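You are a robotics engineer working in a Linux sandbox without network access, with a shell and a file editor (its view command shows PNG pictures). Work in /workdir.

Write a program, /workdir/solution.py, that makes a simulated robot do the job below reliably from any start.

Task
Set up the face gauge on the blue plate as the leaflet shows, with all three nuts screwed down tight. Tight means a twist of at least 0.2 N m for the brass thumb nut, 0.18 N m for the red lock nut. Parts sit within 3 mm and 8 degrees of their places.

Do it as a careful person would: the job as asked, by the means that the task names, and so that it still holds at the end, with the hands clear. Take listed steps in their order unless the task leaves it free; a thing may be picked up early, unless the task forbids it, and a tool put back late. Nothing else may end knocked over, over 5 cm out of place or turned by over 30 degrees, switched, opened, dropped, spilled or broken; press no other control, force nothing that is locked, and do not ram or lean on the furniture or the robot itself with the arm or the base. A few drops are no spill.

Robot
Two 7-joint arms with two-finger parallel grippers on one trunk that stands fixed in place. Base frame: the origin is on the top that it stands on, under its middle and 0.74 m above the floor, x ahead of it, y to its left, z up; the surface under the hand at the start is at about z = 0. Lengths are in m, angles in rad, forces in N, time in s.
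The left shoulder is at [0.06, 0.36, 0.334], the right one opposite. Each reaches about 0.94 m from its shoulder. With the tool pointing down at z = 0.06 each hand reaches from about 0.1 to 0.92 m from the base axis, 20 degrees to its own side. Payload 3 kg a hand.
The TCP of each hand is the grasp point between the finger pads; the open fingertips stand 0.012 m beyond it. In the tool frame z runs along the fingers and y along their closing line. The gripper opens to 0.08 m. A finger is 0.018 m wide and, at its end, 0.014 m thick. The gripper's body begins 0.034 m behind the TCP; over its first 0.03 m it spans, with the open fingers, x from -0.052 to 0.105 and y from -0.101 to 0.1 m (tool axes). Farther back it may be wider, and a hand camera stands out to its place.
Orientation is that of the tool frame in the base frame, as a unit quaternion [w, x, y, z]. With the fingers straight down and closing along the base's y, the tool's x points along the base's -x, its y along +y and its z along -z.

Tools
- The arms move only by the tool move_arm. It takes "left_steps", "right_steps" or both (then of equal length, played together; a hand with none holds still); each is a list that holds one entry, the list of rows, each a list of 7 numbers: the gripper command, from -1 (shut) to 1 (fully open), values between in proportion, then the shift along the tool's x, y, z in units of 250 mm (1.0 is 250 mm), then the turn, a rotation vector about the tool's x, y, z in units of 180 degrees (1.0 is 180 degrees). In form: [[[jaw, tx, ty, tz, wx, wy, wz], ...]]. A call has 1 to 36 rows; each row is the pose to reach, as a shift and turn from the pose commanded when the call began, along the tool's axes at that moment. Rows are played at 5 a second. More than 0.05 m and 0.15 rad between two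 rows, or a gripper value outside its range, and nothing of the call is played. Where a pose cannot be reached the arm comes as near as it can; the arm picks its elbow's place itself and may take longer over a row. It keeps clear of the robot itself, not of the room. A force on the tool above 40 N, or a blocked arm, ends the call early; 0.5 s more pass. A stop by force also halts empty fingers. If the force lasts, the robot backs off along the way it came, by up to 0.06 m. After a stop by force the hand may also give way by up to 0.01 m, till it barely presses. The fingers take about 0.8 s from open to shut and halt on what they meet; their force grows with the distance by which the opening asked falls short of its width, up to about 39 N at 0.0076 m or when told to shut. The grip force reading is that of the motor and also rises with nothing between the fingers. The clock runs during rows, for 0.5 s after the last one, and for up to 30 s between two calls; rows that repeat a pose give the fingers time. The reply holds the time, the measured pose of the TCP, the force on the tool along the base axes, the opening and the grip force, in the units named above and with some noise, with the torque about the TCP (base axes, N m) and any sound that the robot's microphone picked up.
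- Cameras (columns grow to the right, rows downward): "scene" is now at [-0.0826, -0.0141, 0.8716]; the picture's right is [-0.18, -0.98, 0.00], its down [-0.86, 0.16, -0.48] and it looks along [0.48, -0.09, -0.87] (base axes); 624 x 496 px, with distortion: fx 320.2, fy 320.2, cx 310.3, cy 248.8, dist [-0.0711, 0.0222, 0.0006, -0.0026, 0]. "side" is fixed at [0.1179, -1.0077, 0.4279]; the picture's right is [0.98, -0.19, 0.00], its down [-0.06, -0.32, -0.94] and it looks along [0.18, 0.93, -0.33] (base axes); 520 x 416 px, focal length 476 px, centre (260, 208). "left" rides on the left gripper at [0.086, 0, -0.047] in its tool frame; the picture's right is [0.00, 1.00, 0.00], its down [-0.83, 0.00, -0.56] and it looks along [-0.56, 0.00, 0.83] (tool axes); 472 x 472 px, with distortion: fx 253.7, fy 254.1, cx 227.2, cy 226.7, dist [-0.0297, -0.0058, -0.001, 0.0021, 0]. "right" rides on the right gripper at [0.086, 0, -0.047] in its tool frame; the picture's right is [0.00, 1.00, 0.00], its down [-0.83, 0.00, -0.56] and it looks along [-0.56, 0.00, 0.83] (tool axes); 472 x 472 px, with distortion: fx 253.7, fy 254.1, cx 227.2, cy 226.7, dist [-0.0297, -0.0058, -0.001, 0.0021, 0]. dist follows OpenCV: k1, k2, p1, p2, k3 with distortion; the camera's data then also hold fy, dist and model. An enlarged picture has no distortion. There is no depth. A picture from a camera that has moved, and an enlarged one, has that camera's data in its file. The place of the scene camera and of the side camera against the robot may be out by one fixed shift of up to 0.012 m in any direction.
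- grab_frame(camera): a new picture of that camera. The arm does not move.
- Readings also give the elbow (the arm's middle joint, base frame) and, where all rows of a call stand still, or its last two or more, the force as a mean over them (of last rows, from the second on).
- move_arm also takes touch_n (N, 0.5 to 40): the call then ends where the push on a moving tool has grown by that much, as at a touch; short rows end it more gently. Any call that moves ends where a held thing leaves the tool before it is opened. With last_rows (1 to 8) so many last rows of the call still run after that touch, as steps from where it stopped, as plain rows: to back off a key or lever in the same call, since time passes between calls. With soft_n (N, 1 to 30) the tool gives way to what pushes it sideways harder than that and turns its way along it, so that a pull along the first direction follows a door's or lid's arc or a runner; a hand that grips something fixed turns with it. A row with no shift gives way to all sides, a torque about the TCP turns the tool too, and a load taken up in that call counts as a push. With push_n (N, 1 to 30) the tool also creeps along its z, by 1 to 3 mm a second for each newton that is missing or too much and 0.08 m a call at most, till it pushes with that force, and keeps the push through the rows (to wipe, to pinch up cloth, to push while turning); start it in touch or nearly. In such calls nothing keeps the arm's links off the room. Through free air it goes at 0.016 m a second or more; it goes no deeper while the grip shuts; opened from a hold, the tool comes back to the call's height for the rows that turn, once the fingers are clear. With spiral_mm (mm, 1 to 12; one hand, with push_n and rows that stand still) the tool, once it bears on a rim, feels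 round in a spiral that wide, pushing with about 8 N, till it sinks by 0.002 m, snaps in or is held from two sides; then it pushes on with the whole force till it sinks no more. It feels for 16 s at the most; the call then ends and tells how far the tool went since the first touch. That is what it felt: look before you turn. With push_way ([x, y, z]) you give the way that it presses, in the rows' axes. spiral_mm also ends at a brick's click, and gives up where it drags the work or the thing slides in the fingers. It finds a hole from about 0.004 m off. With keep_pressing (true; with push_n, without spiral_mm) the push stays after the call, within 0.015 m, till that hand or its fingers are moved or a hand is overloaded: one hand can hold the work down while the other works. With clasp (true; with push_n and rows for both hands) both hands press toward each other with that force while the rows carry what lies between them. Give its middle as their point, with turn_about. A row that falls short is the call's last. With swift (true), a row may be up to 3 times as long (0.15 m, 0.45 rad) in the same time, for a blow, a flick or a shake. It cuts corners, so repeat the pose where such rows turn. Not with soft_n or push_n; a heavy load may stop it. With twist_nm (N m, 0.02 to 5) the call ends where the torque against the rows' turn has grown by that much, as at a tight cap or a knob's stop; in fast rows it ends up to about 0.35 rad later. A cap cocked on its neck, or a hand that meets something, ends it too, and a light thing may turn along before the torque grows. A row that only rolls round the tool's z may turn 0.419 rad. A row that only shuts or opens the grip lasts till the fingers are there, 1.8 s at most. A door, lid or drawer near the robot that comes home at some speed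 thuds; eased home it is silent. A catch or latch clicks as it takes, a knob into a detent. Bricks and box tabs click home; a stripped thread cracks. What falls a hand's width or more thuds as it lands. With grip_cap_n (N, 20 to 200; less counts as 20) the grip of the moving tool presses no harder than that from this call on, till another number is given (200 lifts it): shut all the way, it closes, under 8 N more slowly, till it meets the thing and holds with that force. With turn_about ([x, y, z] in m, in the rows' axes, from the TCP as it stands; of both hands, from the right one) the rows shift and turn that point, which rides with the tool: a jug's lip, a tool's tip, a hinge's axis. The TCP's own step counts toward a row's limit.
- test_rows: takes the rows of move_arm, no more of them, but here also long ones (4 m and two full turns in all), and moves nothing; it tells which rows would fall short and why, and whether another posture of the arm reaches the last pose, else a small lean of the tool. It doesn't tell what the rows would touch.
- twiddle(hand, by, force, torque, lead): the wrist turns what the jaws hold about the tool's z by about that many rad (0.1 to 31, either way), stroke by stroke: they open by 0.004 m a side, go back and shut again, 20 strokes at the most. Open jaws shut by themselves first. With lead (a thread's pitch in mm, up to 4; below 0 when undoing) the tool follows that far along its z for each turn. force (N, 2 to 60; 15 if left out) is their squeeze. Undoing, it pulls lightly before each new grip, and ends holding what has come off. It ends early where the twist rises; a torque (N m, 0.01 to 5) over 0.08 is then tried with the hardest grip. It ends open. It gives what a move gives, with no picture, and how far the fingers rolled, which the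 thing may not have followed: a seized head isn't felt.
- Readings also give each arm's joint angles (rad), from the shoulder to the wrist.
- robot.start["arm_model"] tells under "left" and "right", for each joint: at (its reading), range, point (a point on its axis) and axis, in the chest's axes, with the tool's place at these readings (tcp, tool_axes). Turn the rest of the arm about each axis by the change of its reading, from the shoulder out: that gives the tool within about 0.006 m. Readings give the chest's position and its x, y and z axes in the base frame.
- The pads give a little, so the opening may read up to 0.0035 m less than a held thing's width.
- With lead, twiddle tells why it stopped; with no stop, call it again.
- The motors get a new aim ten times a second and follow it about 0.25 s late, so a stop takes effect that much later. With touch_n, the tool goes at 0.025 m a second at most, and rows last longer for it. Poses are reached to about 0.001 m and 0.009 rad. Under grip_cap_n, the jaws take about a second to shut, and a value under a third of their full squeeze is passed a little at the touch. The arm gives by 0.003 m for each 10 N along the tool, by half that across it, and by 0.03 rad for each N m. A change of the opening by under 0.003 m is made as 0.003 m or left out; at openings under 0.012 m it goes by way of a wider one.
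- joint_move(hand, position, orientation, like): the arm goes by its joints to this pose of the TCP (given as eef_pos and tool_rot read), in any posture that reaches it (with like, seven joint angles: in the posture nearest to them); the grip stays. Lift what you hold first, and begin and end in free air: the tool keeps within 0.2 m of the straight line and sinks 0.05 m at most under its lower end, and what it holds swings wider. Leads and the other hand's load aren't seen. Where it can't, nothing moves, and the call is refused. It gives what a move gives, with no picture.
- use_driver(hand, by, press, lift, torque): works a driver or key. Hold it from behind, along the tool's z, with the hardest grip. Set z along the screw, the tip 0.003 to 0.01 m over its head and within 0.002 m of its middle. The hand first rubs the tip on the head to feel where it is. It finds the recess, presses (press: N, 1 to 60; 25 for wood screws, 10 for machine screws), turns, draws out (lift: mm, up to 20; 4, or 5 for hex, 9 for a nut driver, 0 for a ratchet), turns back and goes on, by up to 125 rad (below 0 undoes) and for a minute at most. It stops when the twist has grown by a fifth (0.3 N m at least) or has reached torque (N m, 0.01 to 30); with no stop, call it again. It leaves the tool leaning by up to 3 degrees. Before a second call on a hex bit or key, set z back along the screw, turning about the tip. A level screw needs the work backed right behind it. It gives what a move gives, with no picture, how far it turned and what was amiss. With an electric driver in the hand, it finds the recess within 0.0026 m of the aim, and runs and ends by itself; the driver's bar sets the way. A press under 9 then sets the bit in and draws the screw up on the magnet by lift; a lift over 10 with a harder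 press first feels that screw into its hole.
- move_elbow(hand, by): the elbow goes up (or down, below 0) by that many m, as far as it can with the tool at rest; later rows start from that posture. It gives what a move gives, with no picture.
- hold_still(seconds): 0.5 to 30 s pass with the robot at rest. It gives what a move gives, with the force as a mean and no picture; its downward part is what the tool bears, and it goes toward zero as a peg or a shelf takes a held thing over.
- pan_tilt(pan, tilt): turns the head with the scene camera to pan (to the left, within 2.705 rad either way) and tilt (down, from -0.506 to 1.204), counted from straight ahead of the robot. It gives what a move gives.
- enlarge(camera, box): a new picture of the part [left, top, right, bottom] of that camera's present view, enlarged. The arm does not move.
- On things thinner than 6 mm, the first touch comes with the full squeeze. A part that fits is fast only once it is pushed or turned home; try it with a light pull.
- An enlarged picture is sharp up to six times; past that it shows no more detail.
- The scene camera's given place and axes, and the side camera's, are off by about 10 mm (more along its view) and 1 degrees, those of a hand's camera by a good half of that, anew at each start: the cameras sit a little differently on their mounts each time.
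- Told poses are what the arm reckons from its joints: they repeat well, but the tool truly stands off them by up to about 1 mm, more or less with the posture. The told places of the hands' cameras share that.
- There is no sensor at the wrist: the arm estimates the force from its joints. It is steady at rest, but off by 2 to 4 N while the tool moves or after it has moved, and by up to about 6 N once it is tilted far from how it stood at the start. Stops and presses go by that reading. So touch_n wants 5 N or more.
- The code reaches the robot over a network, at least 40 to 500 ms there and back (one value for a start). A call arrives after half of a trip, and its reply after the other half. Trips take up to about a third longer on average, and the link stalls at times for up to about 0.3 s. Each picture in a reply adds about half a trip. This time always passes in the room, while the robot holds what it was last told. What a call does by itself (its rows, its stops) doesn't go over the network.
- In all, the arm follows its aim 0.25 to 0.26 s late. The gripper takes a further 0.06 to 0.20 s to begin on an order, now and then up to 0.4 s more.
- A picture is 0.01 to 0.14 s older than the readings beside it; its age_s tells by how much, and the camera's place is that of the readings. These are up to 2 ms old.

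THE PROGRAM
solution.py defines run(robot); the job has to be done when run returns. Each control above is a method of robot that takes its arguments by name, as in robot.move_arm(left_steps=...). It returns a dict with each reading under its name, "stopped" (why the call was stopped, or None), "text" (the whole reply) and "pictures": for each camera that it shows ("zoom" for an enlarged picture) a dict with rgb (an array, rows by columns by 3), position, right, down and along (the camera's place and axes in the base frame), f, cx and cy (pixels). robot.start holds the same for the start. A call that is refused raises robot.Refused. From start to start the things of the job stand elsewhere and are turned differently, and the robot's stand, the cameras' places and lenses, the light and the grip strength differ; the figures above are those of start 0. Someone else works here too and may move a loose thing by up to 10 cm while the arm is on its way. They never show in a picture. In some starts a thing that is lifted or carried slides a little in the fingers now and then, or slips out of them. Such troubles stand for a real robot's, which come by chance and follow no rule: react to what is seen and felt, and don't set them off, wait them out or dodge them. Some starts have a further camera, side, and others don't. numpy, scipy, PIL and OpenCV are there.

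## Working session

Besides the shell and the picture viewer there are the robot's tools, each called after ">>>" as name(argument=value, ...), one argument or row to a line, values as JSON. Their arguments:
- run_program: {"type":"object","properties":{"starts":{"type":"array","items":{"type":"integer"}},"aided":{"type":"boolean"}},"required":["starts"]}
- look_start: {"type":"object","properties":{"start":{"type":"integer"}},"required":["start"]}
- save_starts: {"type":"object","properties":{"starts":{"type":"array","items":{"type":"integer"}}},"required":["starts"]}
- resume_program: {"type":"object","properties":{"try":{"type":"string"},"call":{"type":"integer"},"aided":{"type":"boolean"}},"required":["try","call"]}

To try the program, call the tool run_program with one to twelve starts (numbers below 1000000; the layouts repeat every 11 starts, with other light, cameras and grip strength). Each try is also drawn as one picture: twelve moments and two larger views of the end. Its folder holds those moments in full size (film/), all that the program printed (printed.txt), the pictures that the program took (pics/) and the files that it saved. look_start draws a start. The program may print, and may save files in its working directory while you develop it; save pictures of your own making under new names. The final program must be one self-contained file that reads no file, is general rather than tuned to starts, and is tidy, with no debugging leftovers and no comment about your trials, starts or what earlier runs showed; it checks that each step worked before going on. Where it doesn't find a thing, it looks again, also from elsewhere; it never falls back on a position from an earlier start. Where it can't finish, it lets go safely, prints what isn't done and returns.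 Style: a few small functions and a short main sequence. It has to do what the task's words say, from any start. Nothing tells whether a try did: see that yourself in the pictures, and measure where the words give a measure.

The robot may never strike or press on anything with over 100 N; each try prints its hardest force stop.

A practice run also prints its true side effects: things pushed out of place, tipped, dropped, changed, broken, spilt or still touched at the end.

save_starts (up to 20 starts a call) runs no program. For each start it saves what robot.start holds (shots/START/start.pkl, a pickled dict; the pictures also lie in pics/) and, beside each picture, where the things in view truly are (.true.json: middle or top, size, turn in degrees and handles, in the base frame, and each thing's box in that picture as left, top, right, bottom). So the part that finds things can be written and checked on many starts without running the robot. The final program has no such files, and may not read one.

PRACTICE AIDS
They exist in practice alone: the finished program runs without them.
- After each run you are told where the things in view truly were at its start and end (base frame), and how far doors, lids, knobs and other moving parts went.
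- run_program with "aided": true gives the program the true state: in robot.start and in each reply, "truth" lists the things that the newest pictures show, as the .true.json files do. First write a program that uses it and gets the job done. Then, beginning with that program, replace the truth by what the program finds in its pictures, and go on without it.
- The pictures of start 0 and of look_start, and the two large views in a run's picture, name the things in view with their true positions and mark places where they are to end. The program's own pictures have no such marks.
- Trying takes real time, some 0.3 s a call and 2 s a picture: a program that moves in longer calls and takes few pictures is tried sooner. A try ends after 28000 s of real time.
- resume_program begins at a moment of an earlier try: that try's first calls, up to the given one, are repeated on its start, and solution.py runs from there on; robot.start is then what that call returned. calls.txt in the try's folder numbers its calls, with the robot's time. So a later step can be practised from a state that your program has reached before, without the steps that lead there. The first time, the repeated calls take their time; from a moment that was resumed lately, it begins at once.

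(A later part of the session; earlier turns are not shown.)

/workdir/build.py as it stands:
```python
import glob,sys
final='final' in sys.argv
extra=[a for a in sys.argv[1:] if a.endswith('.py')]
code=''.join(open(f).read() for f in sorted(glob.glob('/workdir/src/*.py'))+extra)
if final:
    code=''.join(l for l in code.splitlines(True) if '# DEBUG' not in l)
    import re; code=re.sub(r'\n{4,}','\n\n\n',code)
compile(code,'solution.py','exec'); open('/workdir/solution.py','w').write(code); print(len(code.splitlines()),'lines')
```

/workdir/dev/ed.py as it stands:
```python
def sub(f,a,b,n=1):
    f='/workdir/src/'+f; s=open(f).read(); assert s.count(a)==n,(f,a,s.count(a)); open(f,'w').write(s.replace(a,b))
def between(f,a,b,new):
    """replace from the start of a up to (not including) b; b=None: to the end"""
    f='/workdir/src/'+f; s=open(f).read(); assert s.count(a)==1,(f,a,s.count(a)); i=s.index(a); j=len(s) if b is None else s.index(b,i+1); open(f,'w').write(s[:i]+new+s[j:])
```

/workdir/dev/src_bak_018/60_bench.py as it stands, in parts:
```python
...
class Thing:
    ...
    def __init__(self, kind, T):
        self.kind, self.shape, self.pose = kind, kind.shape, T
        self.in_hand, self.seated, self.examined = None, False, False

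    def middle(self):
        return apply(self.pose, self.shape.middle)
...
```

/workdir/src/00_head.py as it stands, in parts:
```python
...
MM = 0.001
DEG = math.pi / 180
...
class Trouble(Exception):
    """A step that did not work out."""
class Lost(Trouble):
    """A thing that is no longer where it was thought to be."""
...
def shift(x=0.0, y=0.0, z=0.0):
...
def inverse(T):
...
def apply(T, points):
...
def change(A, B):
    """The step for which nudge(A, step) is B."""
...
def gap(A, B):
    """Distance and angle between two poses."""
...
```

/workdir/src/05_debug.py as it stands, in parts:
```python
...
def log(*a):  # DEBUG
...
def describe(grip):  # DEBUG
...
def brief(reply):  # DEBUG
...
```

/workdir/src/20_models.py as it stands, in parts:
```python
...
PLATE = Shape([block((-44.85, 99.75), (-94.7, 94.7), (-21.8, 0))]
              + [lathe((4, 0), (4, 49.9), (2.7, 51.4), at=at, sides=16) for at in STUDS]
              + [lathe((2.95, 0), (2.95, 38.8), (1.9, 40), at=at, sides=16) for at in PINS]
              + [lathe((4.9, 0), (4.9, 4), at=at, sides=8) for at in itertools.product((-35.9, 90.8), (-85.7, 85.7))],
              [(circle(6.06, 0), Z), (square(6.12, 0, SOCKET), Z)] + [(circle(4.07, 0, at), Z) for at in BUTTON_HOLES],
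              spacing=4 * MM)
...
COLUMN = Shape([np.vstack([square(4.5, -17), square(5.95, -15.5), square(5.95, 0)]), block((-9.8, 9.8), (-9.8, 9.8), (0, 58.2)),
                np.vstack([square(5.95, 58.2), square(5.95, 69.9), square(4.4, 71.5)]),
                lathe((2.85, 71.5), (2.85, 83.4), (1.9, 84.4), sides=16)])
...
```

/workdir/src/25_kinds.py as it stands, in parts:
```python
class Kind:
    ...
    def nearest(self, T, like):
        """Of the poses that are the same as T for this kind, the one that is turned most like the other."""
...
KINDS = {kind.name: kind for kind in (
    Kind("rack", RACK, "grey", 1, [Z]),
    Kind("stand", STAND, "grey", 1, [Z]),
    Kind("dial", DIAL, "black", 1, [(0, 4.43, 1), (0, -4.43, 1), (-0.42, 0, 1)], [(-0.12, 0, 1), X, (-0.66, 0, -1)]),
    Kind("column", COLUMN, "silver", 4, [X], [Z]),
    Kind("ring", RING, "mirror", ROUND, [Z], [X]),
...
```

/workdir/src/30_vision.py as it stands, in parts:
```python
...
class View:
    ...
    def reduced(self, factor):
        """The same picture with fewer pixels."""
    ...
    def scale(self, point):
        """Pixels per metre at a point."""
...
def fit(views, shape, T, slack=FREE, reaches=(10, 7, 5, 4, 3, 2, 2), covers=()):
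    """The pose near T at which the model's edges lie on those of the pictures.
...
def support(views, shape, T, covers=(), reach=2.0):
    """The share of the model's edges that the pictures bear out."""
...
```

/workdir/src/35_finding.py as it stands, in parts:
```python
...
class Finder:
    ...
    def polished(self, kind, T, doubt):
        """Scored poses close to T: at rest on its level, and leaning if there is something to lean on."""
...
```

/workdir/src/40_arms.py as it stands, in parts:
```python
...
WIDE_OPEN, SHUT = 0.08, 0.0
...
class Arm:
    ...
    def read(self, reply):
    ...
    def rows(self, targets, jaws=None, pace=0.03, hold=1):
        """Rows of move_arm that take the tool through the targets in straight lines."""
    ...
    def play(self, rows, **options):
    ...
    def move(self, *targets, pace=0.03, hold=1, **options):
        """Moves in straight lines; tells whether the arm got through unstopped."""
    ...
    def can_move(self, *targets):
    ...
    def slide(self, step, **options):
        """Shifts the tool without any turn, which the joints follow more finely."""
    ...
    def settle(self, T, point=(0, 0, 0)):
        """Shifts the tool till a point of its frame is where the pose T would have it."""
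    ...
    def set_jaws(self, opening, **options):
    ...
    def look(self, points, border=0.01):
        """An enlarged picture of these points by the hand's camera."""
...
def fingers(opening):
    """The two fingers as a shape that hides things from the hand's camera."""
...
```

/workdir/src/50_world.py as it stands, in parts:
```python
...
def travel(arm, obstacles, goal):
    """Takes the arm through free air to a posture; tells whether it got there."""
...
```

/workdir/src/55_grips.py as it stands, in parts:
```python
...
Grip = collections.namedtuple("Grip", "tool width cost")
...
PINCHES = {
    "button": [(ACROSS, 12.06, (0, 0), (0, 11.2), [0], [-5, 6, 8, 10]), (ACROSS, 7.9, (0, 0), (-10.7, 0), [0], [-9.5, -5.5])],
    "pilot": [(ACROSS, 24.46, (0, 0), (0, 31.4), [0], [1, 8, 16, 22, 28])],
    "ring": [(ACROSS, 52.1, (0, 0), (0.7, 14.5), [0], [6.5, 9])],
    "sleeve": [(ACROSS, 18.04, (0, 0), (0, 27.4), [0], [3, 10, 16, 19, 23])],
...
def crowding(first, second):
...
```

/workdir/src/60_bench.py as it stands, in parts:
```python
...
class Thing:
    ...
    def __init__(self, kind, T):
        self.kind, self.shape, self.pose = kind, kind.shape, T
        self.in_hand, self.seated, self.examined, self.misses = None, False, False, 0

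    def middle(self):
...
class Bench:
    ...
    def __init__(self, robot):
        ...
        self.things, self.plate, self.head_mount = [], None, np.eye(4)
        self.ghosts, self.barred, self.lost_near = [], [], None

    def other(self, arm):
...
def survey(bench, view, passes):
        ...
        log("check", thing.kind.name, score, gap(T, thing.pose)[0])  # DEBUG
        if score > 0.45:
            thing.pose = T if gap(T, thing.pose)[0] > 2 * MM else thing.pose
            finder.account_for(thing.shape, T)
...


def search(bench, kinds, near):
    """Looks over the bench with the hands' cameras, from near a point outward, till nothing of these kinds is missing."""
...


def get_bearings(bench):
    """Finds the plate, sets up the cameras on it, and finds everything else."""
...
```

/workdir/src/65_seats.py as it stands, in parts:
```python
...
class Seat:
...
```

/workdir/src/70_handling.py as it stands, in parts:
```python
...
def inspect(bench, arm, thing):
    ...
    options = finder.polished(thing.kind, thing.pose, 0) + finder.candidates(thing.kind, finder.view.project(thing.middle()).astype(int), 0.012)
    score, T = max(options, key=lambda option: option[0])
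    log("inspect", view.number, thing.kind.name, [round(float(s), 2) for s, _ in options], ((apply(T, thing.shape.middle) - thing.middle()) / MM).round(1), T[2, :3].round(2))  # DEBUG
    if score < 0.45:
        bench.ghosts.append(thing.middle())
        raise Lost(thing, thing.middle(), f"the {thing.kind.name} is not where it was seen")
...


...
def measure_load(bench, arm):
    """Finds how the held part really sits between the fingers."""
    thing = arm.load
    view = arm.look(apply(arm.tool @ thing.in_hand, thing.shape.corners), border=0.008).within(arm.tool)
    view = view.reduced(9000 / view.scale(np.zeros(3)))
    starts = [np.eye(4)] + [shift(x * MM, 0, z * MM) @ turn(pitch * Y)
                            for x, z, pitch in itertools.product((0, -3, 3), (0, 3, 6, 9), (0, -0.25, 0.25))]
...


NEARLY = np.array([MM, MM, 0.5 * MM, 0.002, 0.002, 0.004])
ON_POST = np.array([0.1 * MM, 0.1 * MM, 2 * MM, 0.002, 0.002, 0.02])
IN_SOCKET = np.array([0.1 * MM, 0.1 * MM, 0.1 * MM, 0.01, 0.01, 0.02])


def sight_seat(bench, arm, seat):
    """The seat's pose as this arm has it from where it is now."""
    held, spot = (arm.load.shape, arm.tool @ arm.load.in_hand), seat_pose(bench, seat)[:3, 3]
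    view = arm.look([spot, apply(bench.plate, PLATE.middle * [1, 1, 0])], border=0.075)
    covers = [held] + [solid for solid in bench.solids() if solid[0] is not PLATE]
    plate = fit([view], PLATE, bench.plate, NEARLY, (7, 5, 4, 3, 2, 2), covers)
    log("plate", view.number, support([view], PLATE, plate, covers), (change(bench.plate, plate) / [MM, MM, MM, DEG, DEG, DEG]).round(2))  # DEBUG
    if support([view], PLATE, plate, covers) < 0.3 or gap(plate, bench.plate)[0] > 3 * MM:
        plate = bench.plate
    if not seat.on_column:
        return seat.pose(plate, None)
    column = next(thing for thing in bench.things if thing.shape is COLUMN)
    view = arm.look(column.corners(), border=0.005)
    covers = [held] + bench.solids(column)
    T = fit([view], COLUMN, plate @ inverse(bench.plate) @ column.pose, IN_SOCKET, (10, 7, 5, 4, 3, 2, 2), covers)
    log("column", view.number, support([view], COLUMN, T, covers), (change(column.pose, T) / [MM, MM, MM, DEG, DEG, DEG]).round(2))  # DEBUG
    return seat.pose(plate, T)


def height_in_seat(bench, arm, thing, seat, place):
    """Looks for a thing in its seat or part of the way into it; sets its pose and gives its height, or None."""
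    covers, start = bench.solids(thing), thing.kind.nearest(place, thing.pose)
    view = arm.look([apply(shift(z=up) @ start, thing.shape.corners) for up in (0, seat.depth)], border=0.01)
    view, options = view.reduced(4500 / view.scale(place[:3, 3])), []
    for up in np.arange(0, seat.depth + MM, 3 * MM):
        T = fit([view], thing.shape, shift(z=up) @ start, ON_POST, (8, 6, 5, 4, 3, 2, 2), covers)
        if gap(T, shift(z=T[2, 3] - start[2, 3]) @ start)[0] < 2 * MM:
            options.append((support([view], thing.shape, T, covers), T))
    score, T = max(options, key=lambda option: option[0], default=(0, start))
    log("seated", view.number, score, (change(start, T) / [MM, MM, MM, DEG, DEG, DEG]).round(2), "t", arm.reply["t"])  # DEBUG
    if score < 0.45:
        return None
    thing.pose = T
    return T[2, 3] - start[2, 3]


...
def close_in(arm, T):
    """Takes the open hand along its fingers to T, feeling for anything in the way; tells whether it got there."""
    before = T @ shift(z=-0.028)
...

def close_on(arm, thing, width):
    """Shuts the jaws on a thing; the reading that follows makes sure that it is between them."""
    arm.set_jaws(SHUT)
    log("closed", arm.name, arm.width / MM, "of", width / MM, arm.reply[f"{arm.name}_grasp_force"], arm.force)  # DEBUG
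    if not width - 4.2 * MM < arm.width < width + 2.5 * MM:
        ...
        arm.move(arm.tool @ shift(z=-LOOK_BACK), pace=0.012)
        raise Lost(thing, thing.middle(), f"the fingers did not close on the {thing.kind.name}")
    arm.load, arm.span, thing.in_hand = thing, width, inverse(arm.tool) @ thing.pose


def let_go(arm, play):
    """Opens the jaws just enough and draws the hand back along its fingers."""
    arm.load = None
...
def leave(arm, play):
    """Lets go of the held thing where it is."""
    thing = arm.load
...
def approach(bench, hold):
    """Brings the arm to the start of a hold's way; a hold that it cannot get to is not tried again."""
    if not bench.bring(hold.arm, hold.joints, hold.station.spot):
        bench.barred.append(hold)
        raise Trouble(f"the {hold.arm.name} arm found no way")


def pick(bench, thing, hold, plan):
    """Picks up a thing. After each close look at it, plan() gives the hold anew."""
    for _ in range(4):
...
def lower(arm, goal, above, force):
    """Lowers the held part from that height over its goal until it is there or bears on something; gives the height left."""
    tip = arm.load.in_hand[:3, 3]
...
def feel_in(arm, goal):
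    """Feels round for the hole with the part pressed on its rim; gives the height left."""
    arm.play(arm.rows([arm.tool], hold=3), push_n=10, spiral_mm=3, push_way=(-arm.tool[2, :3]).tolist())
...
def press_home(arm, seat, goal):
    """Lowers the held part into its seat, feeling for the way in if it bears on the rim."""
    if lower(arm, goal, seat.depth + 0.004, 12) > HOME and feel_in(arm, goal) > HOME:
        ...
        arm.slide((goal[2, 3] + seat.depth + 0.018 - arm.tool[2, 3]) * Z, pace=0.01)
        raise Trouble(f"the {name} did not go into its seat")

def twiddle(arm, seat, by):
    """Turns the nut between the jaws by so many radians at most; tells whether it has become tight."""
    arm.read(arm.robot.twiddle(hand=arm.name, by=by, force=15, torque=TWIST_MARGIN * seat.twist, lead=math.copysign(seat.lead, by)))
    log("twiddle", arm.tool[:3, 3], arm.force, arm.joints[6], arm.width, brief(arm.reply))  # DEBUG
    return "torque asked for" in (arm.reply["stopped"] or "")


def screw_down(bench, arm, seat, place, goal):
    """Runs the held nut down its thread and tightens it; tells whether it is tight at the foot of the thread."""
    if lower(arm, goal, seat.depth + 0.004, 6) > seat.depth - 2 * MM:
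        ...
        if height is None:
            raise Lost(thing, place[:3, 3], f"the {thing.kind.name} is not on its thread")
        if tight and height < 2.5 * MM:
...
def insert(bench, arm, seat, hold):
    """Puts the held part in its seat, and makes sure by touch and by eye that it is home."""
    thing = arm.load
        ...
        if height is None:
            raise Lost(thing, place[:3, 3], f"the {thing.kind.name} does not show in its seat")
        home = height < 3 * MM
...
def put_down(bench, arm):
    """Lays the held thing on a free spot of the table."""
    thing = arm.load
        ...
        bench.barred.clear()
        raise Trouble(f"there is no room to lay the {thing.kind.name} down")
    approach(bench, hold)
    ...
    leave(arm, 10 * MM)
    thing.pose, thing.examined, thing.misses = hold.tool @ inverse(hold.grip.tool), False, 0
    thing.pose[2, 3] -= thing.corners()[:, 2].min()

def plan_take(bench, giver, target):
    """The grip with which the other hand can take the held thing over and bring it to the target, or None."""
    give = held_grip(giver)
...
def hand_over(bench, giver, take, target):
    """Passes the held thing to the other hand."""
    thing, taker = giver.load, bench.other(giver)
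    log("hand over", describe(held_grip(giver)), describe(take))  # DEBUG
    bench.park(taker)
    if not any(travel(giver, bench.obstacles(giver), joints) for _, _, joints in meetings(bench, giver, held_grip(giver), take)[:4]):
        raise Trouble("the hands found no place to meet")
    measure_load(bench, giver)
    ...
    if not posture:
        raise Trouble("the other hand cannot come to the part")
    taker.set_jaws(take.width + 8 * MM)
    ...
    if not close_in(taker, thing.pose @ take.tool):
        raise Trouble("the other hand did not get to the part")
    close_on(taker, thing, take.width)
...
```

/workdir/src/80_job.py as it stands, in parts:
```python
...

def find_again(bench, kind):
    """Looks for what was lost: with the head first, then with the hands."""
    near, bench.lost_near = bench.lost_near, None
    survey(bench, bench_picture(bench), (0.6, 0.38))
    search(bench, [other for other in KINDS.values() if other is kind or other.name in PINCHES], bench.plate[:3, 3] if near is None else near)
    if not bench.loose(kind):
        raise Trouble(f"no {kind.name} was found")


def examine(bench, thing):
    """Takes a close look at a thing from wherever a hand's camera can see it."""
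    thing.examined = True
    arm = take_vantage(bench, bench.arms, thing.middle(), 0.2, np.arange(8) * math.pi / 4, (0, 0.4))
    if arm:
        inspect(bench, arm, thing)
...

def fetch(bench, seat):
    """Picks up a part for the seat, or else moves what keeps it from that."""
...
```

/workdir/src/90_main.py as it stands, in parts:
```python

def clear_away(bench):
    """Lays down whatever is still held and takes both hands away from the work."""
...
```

```bash
cd /workdir && ls shots | tr '\n' ' '; cat > /tmp/e1.py <<'E'
exec(open('/workdir/dev/ed.py').read())
between('65_seats.py','NEARLY = np.array',None,'''NEARLY = np.array([MM, MM, 0.5 * MM, 0.002, 0.002, 0.004])
ON_POST = np.array([0.2 * MM, 0.2 * MM, 2 * MM, 0.002, 0.002, 0.02])
IN_SOCKET = np.array([0.1 * MM, 0.1 * MM, 0.1 * MM, 0.01, 0.01, 0.02])


def sight_seat(bench, arm, seat):
    """The seat's pose as this arm has it from where it is now."""
    held = [(arm.load.shape, arm.tool @ arm.load.in_hand)] if arm.load else []
    view = arm.look([seat_pose(bench, seat)[:3, 3], apply(bench.plate, PLATE.middle * [1, 1, 0])], border=0.075)
    covers = held + [solid for solid in bench.solids() if solid[0] is not PLATE]
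    plate = fit([view], PLATE, bench.plate, NEARLY, (7, 5, 4, 3, 2, 2), covers)
    log("plate", view.number, support([view], PLATE, plate, covers), (change(bench.plate, plate) / [MM, MM, MM, DEG, DEG, DEG]).round(2))  # DEBUG
    if support([view], PLATE, plate, covers) < 0.3 or gap(plate, bench.plate)[0] > 3 * MM:
        plate = bench.plate
    if not seat.on_column:
        return seat.pose(plate, None)
    column = next(thing for thing in bench.things if thing.shape is COLUMN)
    view = arm.look(column.corners(), border=0.005)
    covers = held + bench.solids(column)
    T = fit([view], COLUMN, plate @ inverse(bench.plate) @ column.pose, IN_SOCKET, (10, 7, 5, 4, 3, 2, 2), covers)
    log("column", view.number, support([view], COLUMN, T, covers), (change(column.pose, T) / [MM, MM, MM, DEG, DEG, DEG]).round(2))  # DEBUG
    return seat.pose(plate, T)


def height_in_seat(bench, arm, thing, seat):
    """Looks for a thing in its seat or part of the way into it; sets its pose and gives its height, or None."""
    covers, start = bench.solids(thing), thing.kind.nearest(sight_seat(bench, arm, seat), thing.pose)
    view = arm.look([apply(shift(z=up) @ start, thing.shape.corners) for up in (0, seat.depth)], border=0.01)
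    view, options = view.reduced(4500 / view.scale(start[:3, 3])), []
    for up in np.arange(0, seat.depth + MM, 3 * MM):
        T = fit([view], thing.shape, shift(z=up) @ start, ON_POST, (8, 6, 5, 4, 3, 2, 2), covers)
        if np.linalg.norm(change(start, T)[:2]) < 2.5 * MM:
            options.append((support([view], thing.shape, T, covers) - 0.05 * (T[2, 3] - start[2, 3] > 2 * MM), T))
    score, T = max(options, key=lambda option: option[0], default=(0, start))
    log("seated", view.number, score, (change(start, T) / [MM, MM, MM, DEG, DEG, DEG]).round(2), "t", arm.reply["t"])  # DEBUG
    if score < 0.38:
        return None
    thing.pose = T
    return T[2, 3] - start[2, 3]
''')
sub('65_seats.py','''    score, T = max(options, key=lambda option: option[0])
    log("inspect"''','''    options += finder.polished(thing.kind, max(options, key=lambda option: option[0])[1], 0.01)
    score, T = max(options, key=lambda option: option[0])
    log("inspect"''')
sub('65_seats.py','    if score < 0.45:\n        bench.ghosts','    if score < 0.42:\n        bench.ghosts')
sub('70_handling.py','height_in_seat(bench, arm, thing, seat, place)','height_in_seat(bench, arm, thing, seat)',2)
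sub('70_handling.py','def screw_down(bench, arm, seat, place, goal):','def screw_down(bench, arm, seat, goal):')
sub('70_handling.py','raise Lost(thing, place[:3, 3], f"the {thing.kind.name} is not on its thread")','raise Lost(thing, goal[:3, 3], f"the {thing.kind.name} is not on its thread")')
sub('70_handling.py','screw_down(bench, arm, seat, place, goal)','screw_down(bench, arm, seat, goal)')
sub('70_handling.py','''    thing = arm.load
    approach(bench, hold)
    arm.move(shift(z=seat.depth''','''    thing = arm.load
    thing.tries += 1
    approach(bench, hold)
    arm.move(shift(z=seat.depth''')
sub('70_handling.py','''    thing.pose, thing.examined, thing.misses = hold.tool @ inverse(hold.grip.tool), False, 0
''','''    thing.pose, thing.examined, thing.shifts = hold.tool @ inverse(hold.grip.tool), False, thing.shifts + 1
''')
sub('70_handling.py','''    arm.load, arm.span, thing.in_hand = thing, width, inverse(arm.tool) @ thing.pose
''','''    arm.load, arm.span, thing.in_hand = thing, width, inverse(arm.tool) @ thing.pose
''')
sub('70_handling.py','''        bench.barred.append(hold)
        raise Trouble(f"the hand did not get to the {thing.kind.name}")
    close_on(arm, thing, hold.grip.width)
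''','''        bench.barred.append(hold)
        bench.doubt = thing.middle()
        raise Trouble(f"the hand did not get to the {thing.kind.name}")
    close_on(arm, thing, hold.grip.width)
    thing.tries = 0
''')
sub('60_bench.py','''        self.in_hand, self.seated, self.examined, self.misses = None, False, False, 0
''','''        self.in_hand, self.seated, self.examined = None, False, False
        self.tries, self.shifts = 0, 0
''')
sub('60_bench.py','''        self.ghosts, self.barred, self.lost_near = [], [], None
''','''        # Places where nothing was on a closer look, holds that failed, and a place where things were not as expected.
        self.ghosts, self.barred, self.doubt = [], [], None
''')
sub('60_bench.py','        if score > 0.45:\n            thing.pose = T if','        if score > min(passes) - 0.05:\n            thing.pose = T if')
between('60_bench.py','def search(bench','def get_bearings','''def glance(bench, point):
    """Surveys the table round a point with a hand's camera."""
    arm = take_vantage(bench, bench.arms, point * [1, 1, 0] + 0.02 * Z, 0.27)
    if arm:
        survey(bench, arm.look(point * [1, 1, 0] + 0.02 * Z, border=0.13), [0.52])


def search(bench, kinds, near):
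    """Looks over the bench with the hands' cameras, from near a point outward, till nothing of these kinds is missing."""
    points = [np.array([x, y, 0]) for x in (0.12, 0.3, 0.48) for y in (-0.4, -0.2, 0, 0.2, 0.4) if x > 0.2 or abs(y) < 0.3]
    for point in sorted(points + [-0.15 * Y, 0.15 * Y], key=lambda point: np.linalg.norm(point - near)):
        if any(bench.missing(kind) for kind in kinds):
            glance(bench, point)


''')
between('80_job.py','def find_again','def examine','''def find_again(bench, kind):
    """Looks for what was lost or moved: close by first, then with the head, then all over the bench."""
    near, bench.doubt = bench.plate[:3, 3] if bench.doubt is None else bench.doubt, None
    kinds = [other for other in KINDS.values() if other.name in PINCHES and bench.missing(other)]
    if kinds:
        glance(bench, near)
    if not kinds or any(bench.missing(other) for other in kinds):
        survey(bench, bench_picture(bench), (0.6, 0.38))
    search(bench, [kind, *kinds], near)
    if not bench.loose(kind):
        raise Trouble(f"no {kind.name} was found")


''')
sub('80_job.py',', thing.middle(), 0.2, np.arange(8) * math.pi / 4, (0, 0.4))',', thing.middle(), 0.2)')
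between('80_job.py','def fetch','def clear_away','''def make_way(bench, seat, things):
    """Moves one thing that may be keeping these parts from the seat: one on or near the seat, one near them, or one of them."""
    crowded = not one_handed(bench.arms, seat.kind, seat_station(bench, things[0], seat))
    spots = np.array([seat_pose(bench, seat)[:3, 3]] if crowded else [thing.middle() for thing in things])
    apart = {other: np.linalg.norm(spots - other.middle(), axis=1).min() - other.shape.radius for other in bench.loose()}
    nearby = sorted((other for other in apart if apart[other] < 0.08), key=lambda other: (other.shifts, other not in things, apart[other]))
    if not any(shift_aside(bench, other) for other in in_the_way(bench, seat) or nearby):
        bench.barred.clear()
        bench.doubt = spots[0]
        raise Trouble(f"there is no way to take the {seat.kind.name}")


def fetch(bench, seat):
    """Picks up a part for the seat, or else moves what keeps it from that."""
    if bench.doubt is not None or not bench.loose(seat.kind):
        find_again(bench, seat.kind)
    place, blocking = seat_pose(bench, seat)[:3, 3], in_the_way(bench, seat)
    things = sorted(bench.loose(seat.kind), key=lambda thing: np.linalg.norm(thing.middle() - place) - thing.pose[2, 2] - 3 * (thing in blocking))
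    for thing in things:
        hold = set(blocking) <= {thing} and plan_pick(bench, thing, seat)
        if hold:
            return pick(bench, thing, hold, lambda: plan_pick(bench, thing, seat))
    unsure = next((thing for thing in blocking or things if not thing.examined), None)
    return examine(bench, unsure) if unsure else make_way(bench, seat, things)


def deliver(bench, arm, seat):
    """Takes the held thing one stage nearer to the seat: into it, into the other hand, or to a better place to be gripped."""
    if arm.load.kind is not seat.kind or arm.load.tries >= 3:
        return put_down(bench, arm)
    target = seat_station(bench, arm.load, seat, above=MM)
    hold = target.hold(arm, held_grip(arm))
    log("deliver", hold and hold.cost, describe(held_grip(arm)))  # DEBUG
    if not hold or hold.cost > 14:
        measure_load(bench, arm)
        hold, take = target.hold(arm, held_grip(arm)), plan_take(bench, arm, target)
        if take and (not hold or hold.cost > 14):
            return hand_over(bench, arm, take, target)
    return insert(bench, arm, seat, hold) if hold else put_down(bench, arm)


def recover(bench, seat, trouble):
    """Lifts the hands clear of the work. What is lost is forgotten, unless it has dropped into its seat."""
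    for arm in bench.arms:
        if arm.tool[2, 3] < 0.1:
            arm.slide((0.1 - arm.tool[2, 3]) * Z, pace=0.015, touch_n=10)
    if isinstance(trouble, Lost) and not bench.holder():
        thing, place = trouble.thing, seat_pose(bench, seat)
        thing.in_hand, thing.pose = None, place
        bench.things.remove(thing)
        bench.doubt = trouble.near
        if thing.kind is seat.kind and np.linalg.norm((trouble.near - place[:3, 3])[:2]) < 0.07:
            arm = take_vantage(bench, bench.arms, place[:3, 3], 0.22)
            if arm and height_in_seat(bench, arm, thing, seat) is not None:
                bench.things.append(thing)
                bench.doubt = None


def install(bench, seat):
    """Gets a part into its seat, going on from whatever state each stage leaves."""
    trouble = None
    for _ in range(30):
        try:
            if trouble:
                pending, trouble = trouble, None
                recover(bench, seat, pending)
            if bench.holder():
                deliver(bench, bench.holder(), seat)
            else:
                fetch(bench, seat)
        except (Trouble, bench.robot.Refused) as error:
            trouble = error
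            print(f"{seat.kind.name}: {error}")
            log("TROUBLE", error)  # DEBUG
        if seat.thing:
            bench.barred.clear()
            return
    raise Trouble(f"the {seat.kind.name} could not be fitted")


''')
sub('70_handling.py','''    thing, taker = giver.load, bench.other(giver)
''','''    thing, taker = giver.load, bench.other(giver)
    thing.tries += 1
''')
E
python /tmp/e1.py && python build.py dev/harness.py dev/exp3.py; python - <<'E'
import pickle
for n in range(11):
    d=pickle.load(open(f'/workdir/dev/lay_{n}.pkl','rb')); print(n,len(d['things']),[ (k,T[:3,3].round(2).tolist(),T[2,:3].round(2).tolist()) for k,T,*_ in d['things'] if k in('dial','column','red nut')])
s=pickle.load(open('/workdir/shots/0/start.pkl','rb')); print(s.keys())
E
```

```text
0 1 10 1000 11 12 2 22 3 33 4 5 54321 6 7 8 9 0 16 [('dial', [0.47, -0.05, 0.01], [0.0, -0.98, 0.22]), ('column', [0.31, 0.1, 0.02], [0.0, 0.0, 1.0]), ('red nut', [0.42, -0.32, -0.0], [-0.0, 0.0, 1.0])]
1 16 [('dial', [0.43, -0.09, 0.01], [-0.0, -0.98, 0.22]), ('column', [0.27, 0.18, 0.02], [-0.0, 0.0, 1.0]), ('red nut', [0.19, -0.2, -0.0], [-0.0, 0.0, 1.0])]
2 16 [('dial', [0.17, 0.31, 0.01], [-0.0, -0.98, 0.22]), ('column', [0.33, 0.3, 0.02], [-0.0, 0.0, 1.0]), ('red nut', [0.18, -0.04, 0.0], [0.0, -0.0, 1.0])]
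3 16 [('dial', [0.33, 0.0, 0.02], [-0.12, 0.0, 0.99]), ('column', [0.26, 0.28, 0.02], [-0.0, 0.0, 1.0]), ('red nut', [0.07, -0.19, -0.0], [0.0, -0.0, 1.0])]
4 16 [('dial', [0.45, -0.12, 0.01], [-0.0, -0.98, 0.22]), ('column', [0.33, 0.2, 0.02], [0.0, 0.0, 1.0]), ('red nut', [0.19, -0.09, 0.0], [0.0, -0.0, 1.0])]
5 16 [('dial', [0.42, -0.03, 0.01], [-0.39, -0.0, 0.92]), ('column', [0.32, 0.17, 0.02], [-0.0, 0.0, 1.0]), ('red nut', [0.09, -0.23, -0.0], [0.0, -0.0, 1.0])]
6 16 [('dial', [0.33, -0.0, 0.02], [-0.12, -0.0, 0.99]), ('column', [0.28, 0.29, 0.02], [0.0, 0.0, 1.0]), ('red nut', [0.09, -0.07, -0.0], [0.0, -0.0, 1.0])]
7 16 [('dial', [0.31, 0.16, 0.01], [-0.0, 0.98, 0.22]), ('column', [0.27, 0.26, 0.02], [-0.0, 0.0, 1.0]), ('red nut', [0.36, -0.17, -0.0], [-0.0, 0.0, 1.0])]
8 16 [('dial', [0.07, 0.07, 0.01], [-0.0, -0.98, 0.22]), ('column', [0.31, 0.17, 0.02], [-0.0, 0.0, 1.0]), ('red nut', [0.42, -0.21, -0.0], [-0.0, 0.0, 1.0])]
9 16 [('dial', [0.34, 0.42, 0.01], [0.0, -0.98, 0.22]), ('column', [0.28, 0.24, 0.02], [0.0, -0.0, 1.0]), ('red nut', [0.42, -0.18, -0.0], [-0.0, -0.0, 1.0])]
10 16 [('dial', [0.34, -0.15, 0.01], [-0.0, -0.98, 0.22]), ('column', [0.32, 0.22, 0.02], [0.0, -0.0, 1.0]), ('red nut', [0.41, -0.2, -0.0], [-0.0, 0.0, 1.0])]
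dict_keys(['stopped', 'text', 't', 'left_eef_pos', 'left_tool_rot', 'left_contact_force', 'left_wrist_torque', 'left_width', 'left_grasp_force', 'left_joint angles', 'left_elbow', 'right_eef_pos', 'right_tool_rot', 'right_contact_force', 'right_wrist_torque', 'right_width', 'right_grasp_force', 'right_joint angles', 'right_elbow', 'chest position', 'chest axes', 'head pan, tilt', 'pictures', 'arm_model'])Traceback (most recent call last):
  File "/tmp/e1.py", line 2, in <module>
    between('65_seats.py','NEARLY = np.array',None,'''NEARLY = np.array([MM, MM, 0.5 * MM, 0.002, 0.002, 0.004])
    ~~~~~~~^^^^^^^^^^^^^^^^^^^^^^^^^^^^^^^^^^^^^^^^^^^^^^^^^^^^^^^^^^^^^^^^^^^^^^^^^^^^^^^^^^^^^^^^^^^^^^^^^^^^^
    ON_POST = np.array([0.2 * MM, 0.2 * MM, 2 * MM, 0.002, 0.002, 0.02])
    ^^^^^^^^^^^^^^^^^^^^^^^^^^^^^^^^^^^^^^^^^^^^^^^^^^^^^^^^^^^^^^^^^^^^
    ...<36 lines>...
        return T[2, 3] - start[2, 3]
        ^^^^^^^^^^^^^^^^^^^^^^^^^^^^
    ''')
    ^^^^
  File "<string>", line 5, in between
AssertionError: ('/workdir/src/65_seats.py', 'NEARLY = np.array', 0)
```

```bash
cd /workdir && grep -n "NEARLY = \|^def inspect" src/*; sed -i "s/'65_seats.py'/'70_handling.py'/g" /tmp/e1.py && python /tmp/e1.py && python build.py dev/harness.py dev/exp3.py
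```

```text
src/70_handling.py:5:def inspect(bench, arm, thing):
src/70_handling.py:45:NEARLY = np.array([MM, MM, 0.5 * MM, 0.002, 0.002, 0.004])Traceback (most recent call last):
  File "/tmp/e1.py", line 47, in <module>
    sub('70_handling.py','height_in_seat(bench, arm, thing, seat, place)','height_in_seat(bench, arm, thing, seat)',2)
    ~~~^^^^^^^^^^^^^^^^^^^^^^^^^^^^^^^^^^^^^^^^^^^^^^^^^^^^^^^^^^^^^^^^^^^^^^^^^^^^^^^^^^^^^^^^^^^^^^^^^^^^^^^^^^^^^^^
  File "<string>", line 2, in sub
AssertionError: ('/workdir/src/70_handling.py', 'height_in_seat(bench, arm, thing, seat, place)', 0)
```

```bash
cd /workdir && cat > src/75_taking.py <<'E'


# ---------------------------------------------------------------- taking and leaving

HOME, TWIST_MARGIN = 1.8 * MM, 1.6


def close_in(arm, T):
    """Takes the open hand along its fingers to T, feeling for anything in the way; tells whether it got there."""
    before = T @ shift(z=-0.028)
    if not arm.can_move(before, T):
        log("cannot", arm.name)  # DEBUG
        return False
    if arm.move(before, touch_n=12):
        arm.settle(before)
        arm.slide(T[:3, 3] - before[:3, 3], pace=0.004, hold=2, touch_n=8)
    log("in", arm.reply["stopped"], (change(T, arm.tool) / [MM, MM, MM, DEG, DEG, DEG]).round(2))  # DEBUG
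    if gap(arm.tool, T)[0] < 2.5 * MM:
        return True
    arm.move(T @ shift(z=-LOOK_BACK))
    return False


def close_on(arm, thing, width):
    """Shuts the jaws on a thing; the reading that follows makes sure that it is between them."""
    arm.set_jaws(SHUT)
    log("closed", arm.name, arm.width / MM, "of", width / MM, arm.reply[f"{arm.name}_grasp_force"], arm.force)  # DEBUG
    if not width - 4.2 * MM < arm.width < width + 2.5 * MM:
        arm.set_jaws(max(arm.width, width) + 8 * MM)
        arm.move(arm.tool @ shift(z=-LOOK_BACK), pace=0.012)
        raise Lost(thing, thing.middle(), f"the fingers did not close on the {thing.kind.name}")
    arm.load, arm.span, thing.in_hand = thing, width, inverse(arm.tool) @ thing.pose


def let_go(arm, play):
    """Opens the jaws just enough and draws the hand back along its fingers."""
    arm.load = None
    arm.set_jaws(arm.span + play)
    arm.slide(-0.02 * arm.tool[:3, 2], pace=0.007, hold=0)
    arm.slide((0.02 - LOOK_BACK) * arm.tool[:3, 2])


def leave(arm, play):
    """Lets go of the held thing where it is."""
    thing = arm.load
    thing.pose, thing.in_hand = arm.tool @ thing.in_hand, None
    let_go(arm, play)


def held_grip(arm):
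    return Grip(inverse(arm.load.in_hand), arm.span, 0.0)


def approach(bench, hold):
    """Brings the arm to the start of a hold's way; a hold that it cannot get to is not tried again."""
    if not bench.bring(hold.arm, hold.joints, hold.station.spot):
        bench.barred.append(hold)
        raise Trouble(f"the {hold.arm.name} arm found no way")


def pick(bench, thing, hold, plan):
    """Picks up a thing. After each close look at it, plan() gives the hold anew."""
    for _ in range(4):
        arm = hold.arm
        log("hold", thing.kind.name, thing.middle(), arm.name, describe(hold.grip), hold.cost, hold.play)  # DEBUG
        approach(bench, hold)
        arm.set_jaws(hold.grip.width + hold.play)
        inspect(bench, arm, thing)
        last, hold = hold, plan()
        if hold is None:
            return
        if hold.arm is arm and np.less(gap(arm.tool, hold.tool @ shift(z=-LOOK_BACK)), (0.025, 0.3)).all():
            break
    else:
        bench.barred.append(hold)
        return
    if abs(hold.grip.width + hold.play - last.grip.width - last.play) > MM:
        arm.set_jaws(hold.grip.width + hold.play)
    if not close_in(arm, hold.tool):
        bench.barred.append(hold)
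        bench.doubt = thing.middle()
        raise Trouble(f"the hand did not get to the {thing.kind.name}")
    close_on(arm, thing, hold.grip.width)
    thing.tries = 0
    arm.slide(hold.station.rise[1], pace=0.007, hold=0)
    arm.slide(hold.station.rise[-1] - hold.station.rise[1])


def lower(arm, goal, above, force):
    """Lowers the held part from that height over its goal until it is there or bears on something; gives the height left."""
    tip = arm.load.in_hand[:3, 3]
    arm.move(shift(z=above) @ goal)
    arm.settle(shift(z=above) @ goal, tip)
    arm.slide(-(above + 0.3 * MM) * Z, pace=0.003, hold=2, touch_n=force)
    log("lowered", bool(arm.reply["stopped"]), ((apply(arm.tool, tip) - apply(goal, tip)) / MM).round(2), arm.force)  # DEBUG
    return arm.tool[2, 3] - goal[2, 3]


def feel_in(arm, goal):
    """Feels round for the hole with the part pressed on its rim; gives the height left."""
    arm.play(arm.rows([arm.tool], hold=3), push_n=10, spiral_mm=3, push_way=(-arm.tool[2, :3]).tolist())
    log("spiral", arm.reply["stopped"], (change(goal, arm.tool)[:3] / MM).round(2), arm.force)  # DEBUG
    return arm.tool[2, 3] - goal[2, 3]


def press_home(arm, seat, goal):
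    """Lowers the held part into its seat, feeling for the way in if it bears on the rim."""
    if lower(arm, goal, seat.depth + 0.004, 12) > HOME and feel_in(arm, goal) > HOME:
        name = arm.load.kind.name
        arm.slide((goal[2, 3] + seat.depth + 0.018 - arm.tool[2, 3]) * Z, pace=0.01)
        raise Trouble(f"the {name} did not go into its seat")


def twiddle(arm, seat, by):
    """Turns the nut between the jaws by so many radians at most; tells whether it has become tight."""
    arm.read(arm.robot.twiddle(hand=arm.name, by=by, force=15, torque=TWIST_MARGIN * seat.twist, lead=math.copysign(seat.lead, by)))
    log("twiddle", arm.tool[:3, 3], arm.force, arm.joints[6], arm.width, brief(arm.reply))  # DEBUG
    return "torque asked for" in (arm.reply["stopped"] or "")


def screw_down(bench, arm, seat, goal):
    """Runs the held nut down its thread and tightens it; tells whether it is tight at the foot of the thread."""
    if lower(arm, goal, seat.depth + 0.004, 6) > seat.depth - 2 * MM:
        feel_in(arm, goal)
    thing, grip = arm.load, held_grip(arm)
    thing.pose, thing.in_hand, arm.load = arm.tool @ thing.in_hand, None, None
    for _ in range(3):
        tight = False
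        for _ in range(6):
            if not tight and arm.tool[2, 3] > goal[2, 3] - 2.5 * MM:
                tight = twiddle(arm, seat, 31)
        thing.pose = thing.kind.nearest(thing.pose, arm.tool @ inverse(grip.tool))
        let_go(arm, TWIDDLE_PLAY)
        height = height_in_seat(bench, arm, thing, seat)
        if height is None:
            raise Lost(thing, goal[:3, 3], f"the {thing.kind.name} is not on its thread")
        if tight and height < 2.5 * MM:
            return True
        if close_in(arm, thing.pose @ shift(*-grip.tool[:2, 3]) @ grip.tool) and tight:
            twiddle(arm, seat, -2 * math.pi)
    let_go(arm, TWIDDLE_PLAY)
    return False


def insert(bench, arm, seat, hold):
    """Puts the held part in its seat, and makes sure by touch and by eye that it is home."""
    thing = arm.load
    thing.tries += 1
    approach(bench, hold)
    arm.move(shift(z=seat.depth + 0.018) @ hold.tool)
    place = sight_seat(bench, arm, seat)
    measure_load(bench, arm)
    goal = thing.kind.nearest(place, arm.tool @ thing.in_hand) @ inverse(thing.in_hand)
    if np.greater(gap(goal, hold.tool), (4 * MM, 0.06)).any():
        return
    if seat.lead:
        home = screw_down(bench, arm, seat, goal)
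    else:
        press_home(arm, seat, goal)
        leave(arm, hold.play)
        height = height_in_seat(bench, arm, thing, seat)
        if height is None:
            raise Lost(thing, place[:3, 3], f"the {thing.kind.name} does not show in its seat")
        home = height < 3 * MM
    if home:
        thing.pose = seat_pose(bench, seat)
        thing.seated, seat.thing = True, thing


def put_down(bench, arm):
    """Lays the held thing on a free spot of the table."""
    thing = arm.load
    measure_load(bench, arm)
    hold = spare_station(bench, thing, arm.tool[:3, 3]).hold(arm, held_grip(arm))
    if hold is None:
        bench.barred.clear()
        raise Trouble(f"there is no room to lay the {thing.kind.name} down")
    approach(bench, hold)
    lower(arm, hold.tool, 0.012, 8)
    leave(arm, 10 * MM)
    thing.pose, thing.examined, thing.shifts = hold.tool @ inverse(hold.grip.tool), False, thing.shifts + 1
    thing.pose[2, 3] -= thing.corners()[:, 2].min()


def plan_take(bench, giver, target):
    """The grip with which the other hand can take the held thing over and bring it to the target, or None."""
    give = held_grip(giver)
    best = two_handed(bench, giver.load.kind, [(0.0, give)], lambda _: [Hold(0.0, giver, give)], target)
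    return best and best[2]


def hand_over(bench, giver, take, target):
    """Passes the held thing to the other hand."""
    thing, taker = giver.load, bench.other(giver)
    thing.tries += 1
    log("hand over", describe(held_grip(giver)), describe(take))  # DEBUG
    bench.park(taker)
    if not any(travel(giver, bench.obstacles(giver), joints) for _, _, joints in meetings(bench, giver, held_grip(giver), take)[:4]):
        raise Trouble("the hands found no place to meet")
    measure_load(bench, giver)
    T = giver.tool @ thing.in_hand
    way = [T @ take.tool @ shift(z=-back) for back in (LOOK_BACK, 0)]
    posture = crowding(held_grip(giver), take) < np.inf and bench.obstacles(taker).posture(taker, *way, hands=False)
    if not posture:
        raise Trouble("the other hand cannot come to the part")
    taker.set_jaws(take.width + 8 * MM)
    bench.go(taker, posture[1])
    view, covers = taker.look(apply(T, thing.shape.corners), border=0.012), [(fingers(round(giver.width, 4)), giver.tool)]
    view = view.reduced(6000 / view.scale(T[:3, 3]))
    seen = fit([view], thing.shape, T, NEARLY * [1, 1, 2, 3, 3, 1.5], (16, 12, 9, 7, 5, 4, 3, 2), covers)
    log("offered", view.number, support([view], thing.shape, seen, covers), (change(T, seen) / [MM, MM, MM, DEG, DEG, DEG]).round(2))  # DEBUG
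    thing.pose = thing.kind.nearest(seen, T) if support([view], thing.shape, seen, covers) > 0.3 else T
    giver.read(taker.reply)
    if not close_in(taker, thing.pose @ take.tool):
        raise Trouble("the other hand did not get to the part")
    close_on(taker, thing, take.width)
    giver.read(taker.reply)
    let_go(giver, 5 * MM)
    bench.park(giver)
E
python - <<'E'
s=open('/tmp/e1.py').read()
i=s.index("sub('60_bench.py','''        self.in_hand, self.seated")
j=s.index("sub('70_handling.py','''    thing, taker = giver.load")
open('/tmp/e2.py','w').write("exec(open('/workdir/dev/ed.py').read())\n"+s[i:j])
E
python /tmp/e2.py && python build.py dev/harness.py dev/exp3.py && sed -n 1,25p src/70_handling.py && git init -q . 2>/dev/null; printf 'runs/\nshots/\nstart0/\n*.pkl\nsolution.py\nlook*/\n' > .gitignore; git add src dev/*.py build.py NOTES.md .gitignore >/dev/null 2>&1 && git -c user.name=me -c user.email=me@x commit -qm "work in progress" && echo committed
```

```text
Traceback (most recent call last):
  File "/tmp/e2.py", line 42, in <module>
    between('80_job.py','def fetch','def clear_away','''def make_way(bench, seat, things):
    ~~~~~~~^^^^^^^^^^^^^^^^^^^^^^^^^^^^^^^^^^^^^^^^^^^^^^^^^^^^^^^^^^^^^^^^^^^^^^^^^^^^^^^
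  File "<string>", line 5, in between
ValueError: substring not found
```

```bash
cd /workdir && grep -n "^def " src/80_job.py src/90_main.py && python - <<'E'
s=open('/tmp/e2.py').read()
i=s.index("between('80_job.py','def fetch'")
t=s[i:].replace("'def fetch','def clear_away'","'def fetch',None").replace('could not be fitted")\n\n\n','could not be fitted")\n')
exec("exec(open('/workdir/dev/ed.py').read())\n"+t)
E
python build.py dev/harness.py dev/exp3.py && which git; mkdir -p dev/bak && cp -r src dev/bak/src_$(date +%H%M) && ls dev/bak
```

```text
src/80_job.py:5:def find_again(bench, kind):
src/80_job.py:18:def examine(bench, thing):
src/80_job.py:26:def shift_aside(bench, thing):
src/80_job.py:37:def in_the_way(bench, seat):
src/80_job.py:44:def fetch(bench, seat):
src/80_job.py:64:def deliver(bench, arm, seat):
src/80_job.py:79:def recover(bench, seat, trouble):
src/80_job.py:96:def install(bench, seat):
src/90_main.py:3:def clear_away(bench):
src/90_main.py:16:def run(robot):
2150 lines
src_0213which: no git in (/usr/local/sbin:/usr/local/bin:/usr/sbin:/usr/bin:/sbin:/bin)
```

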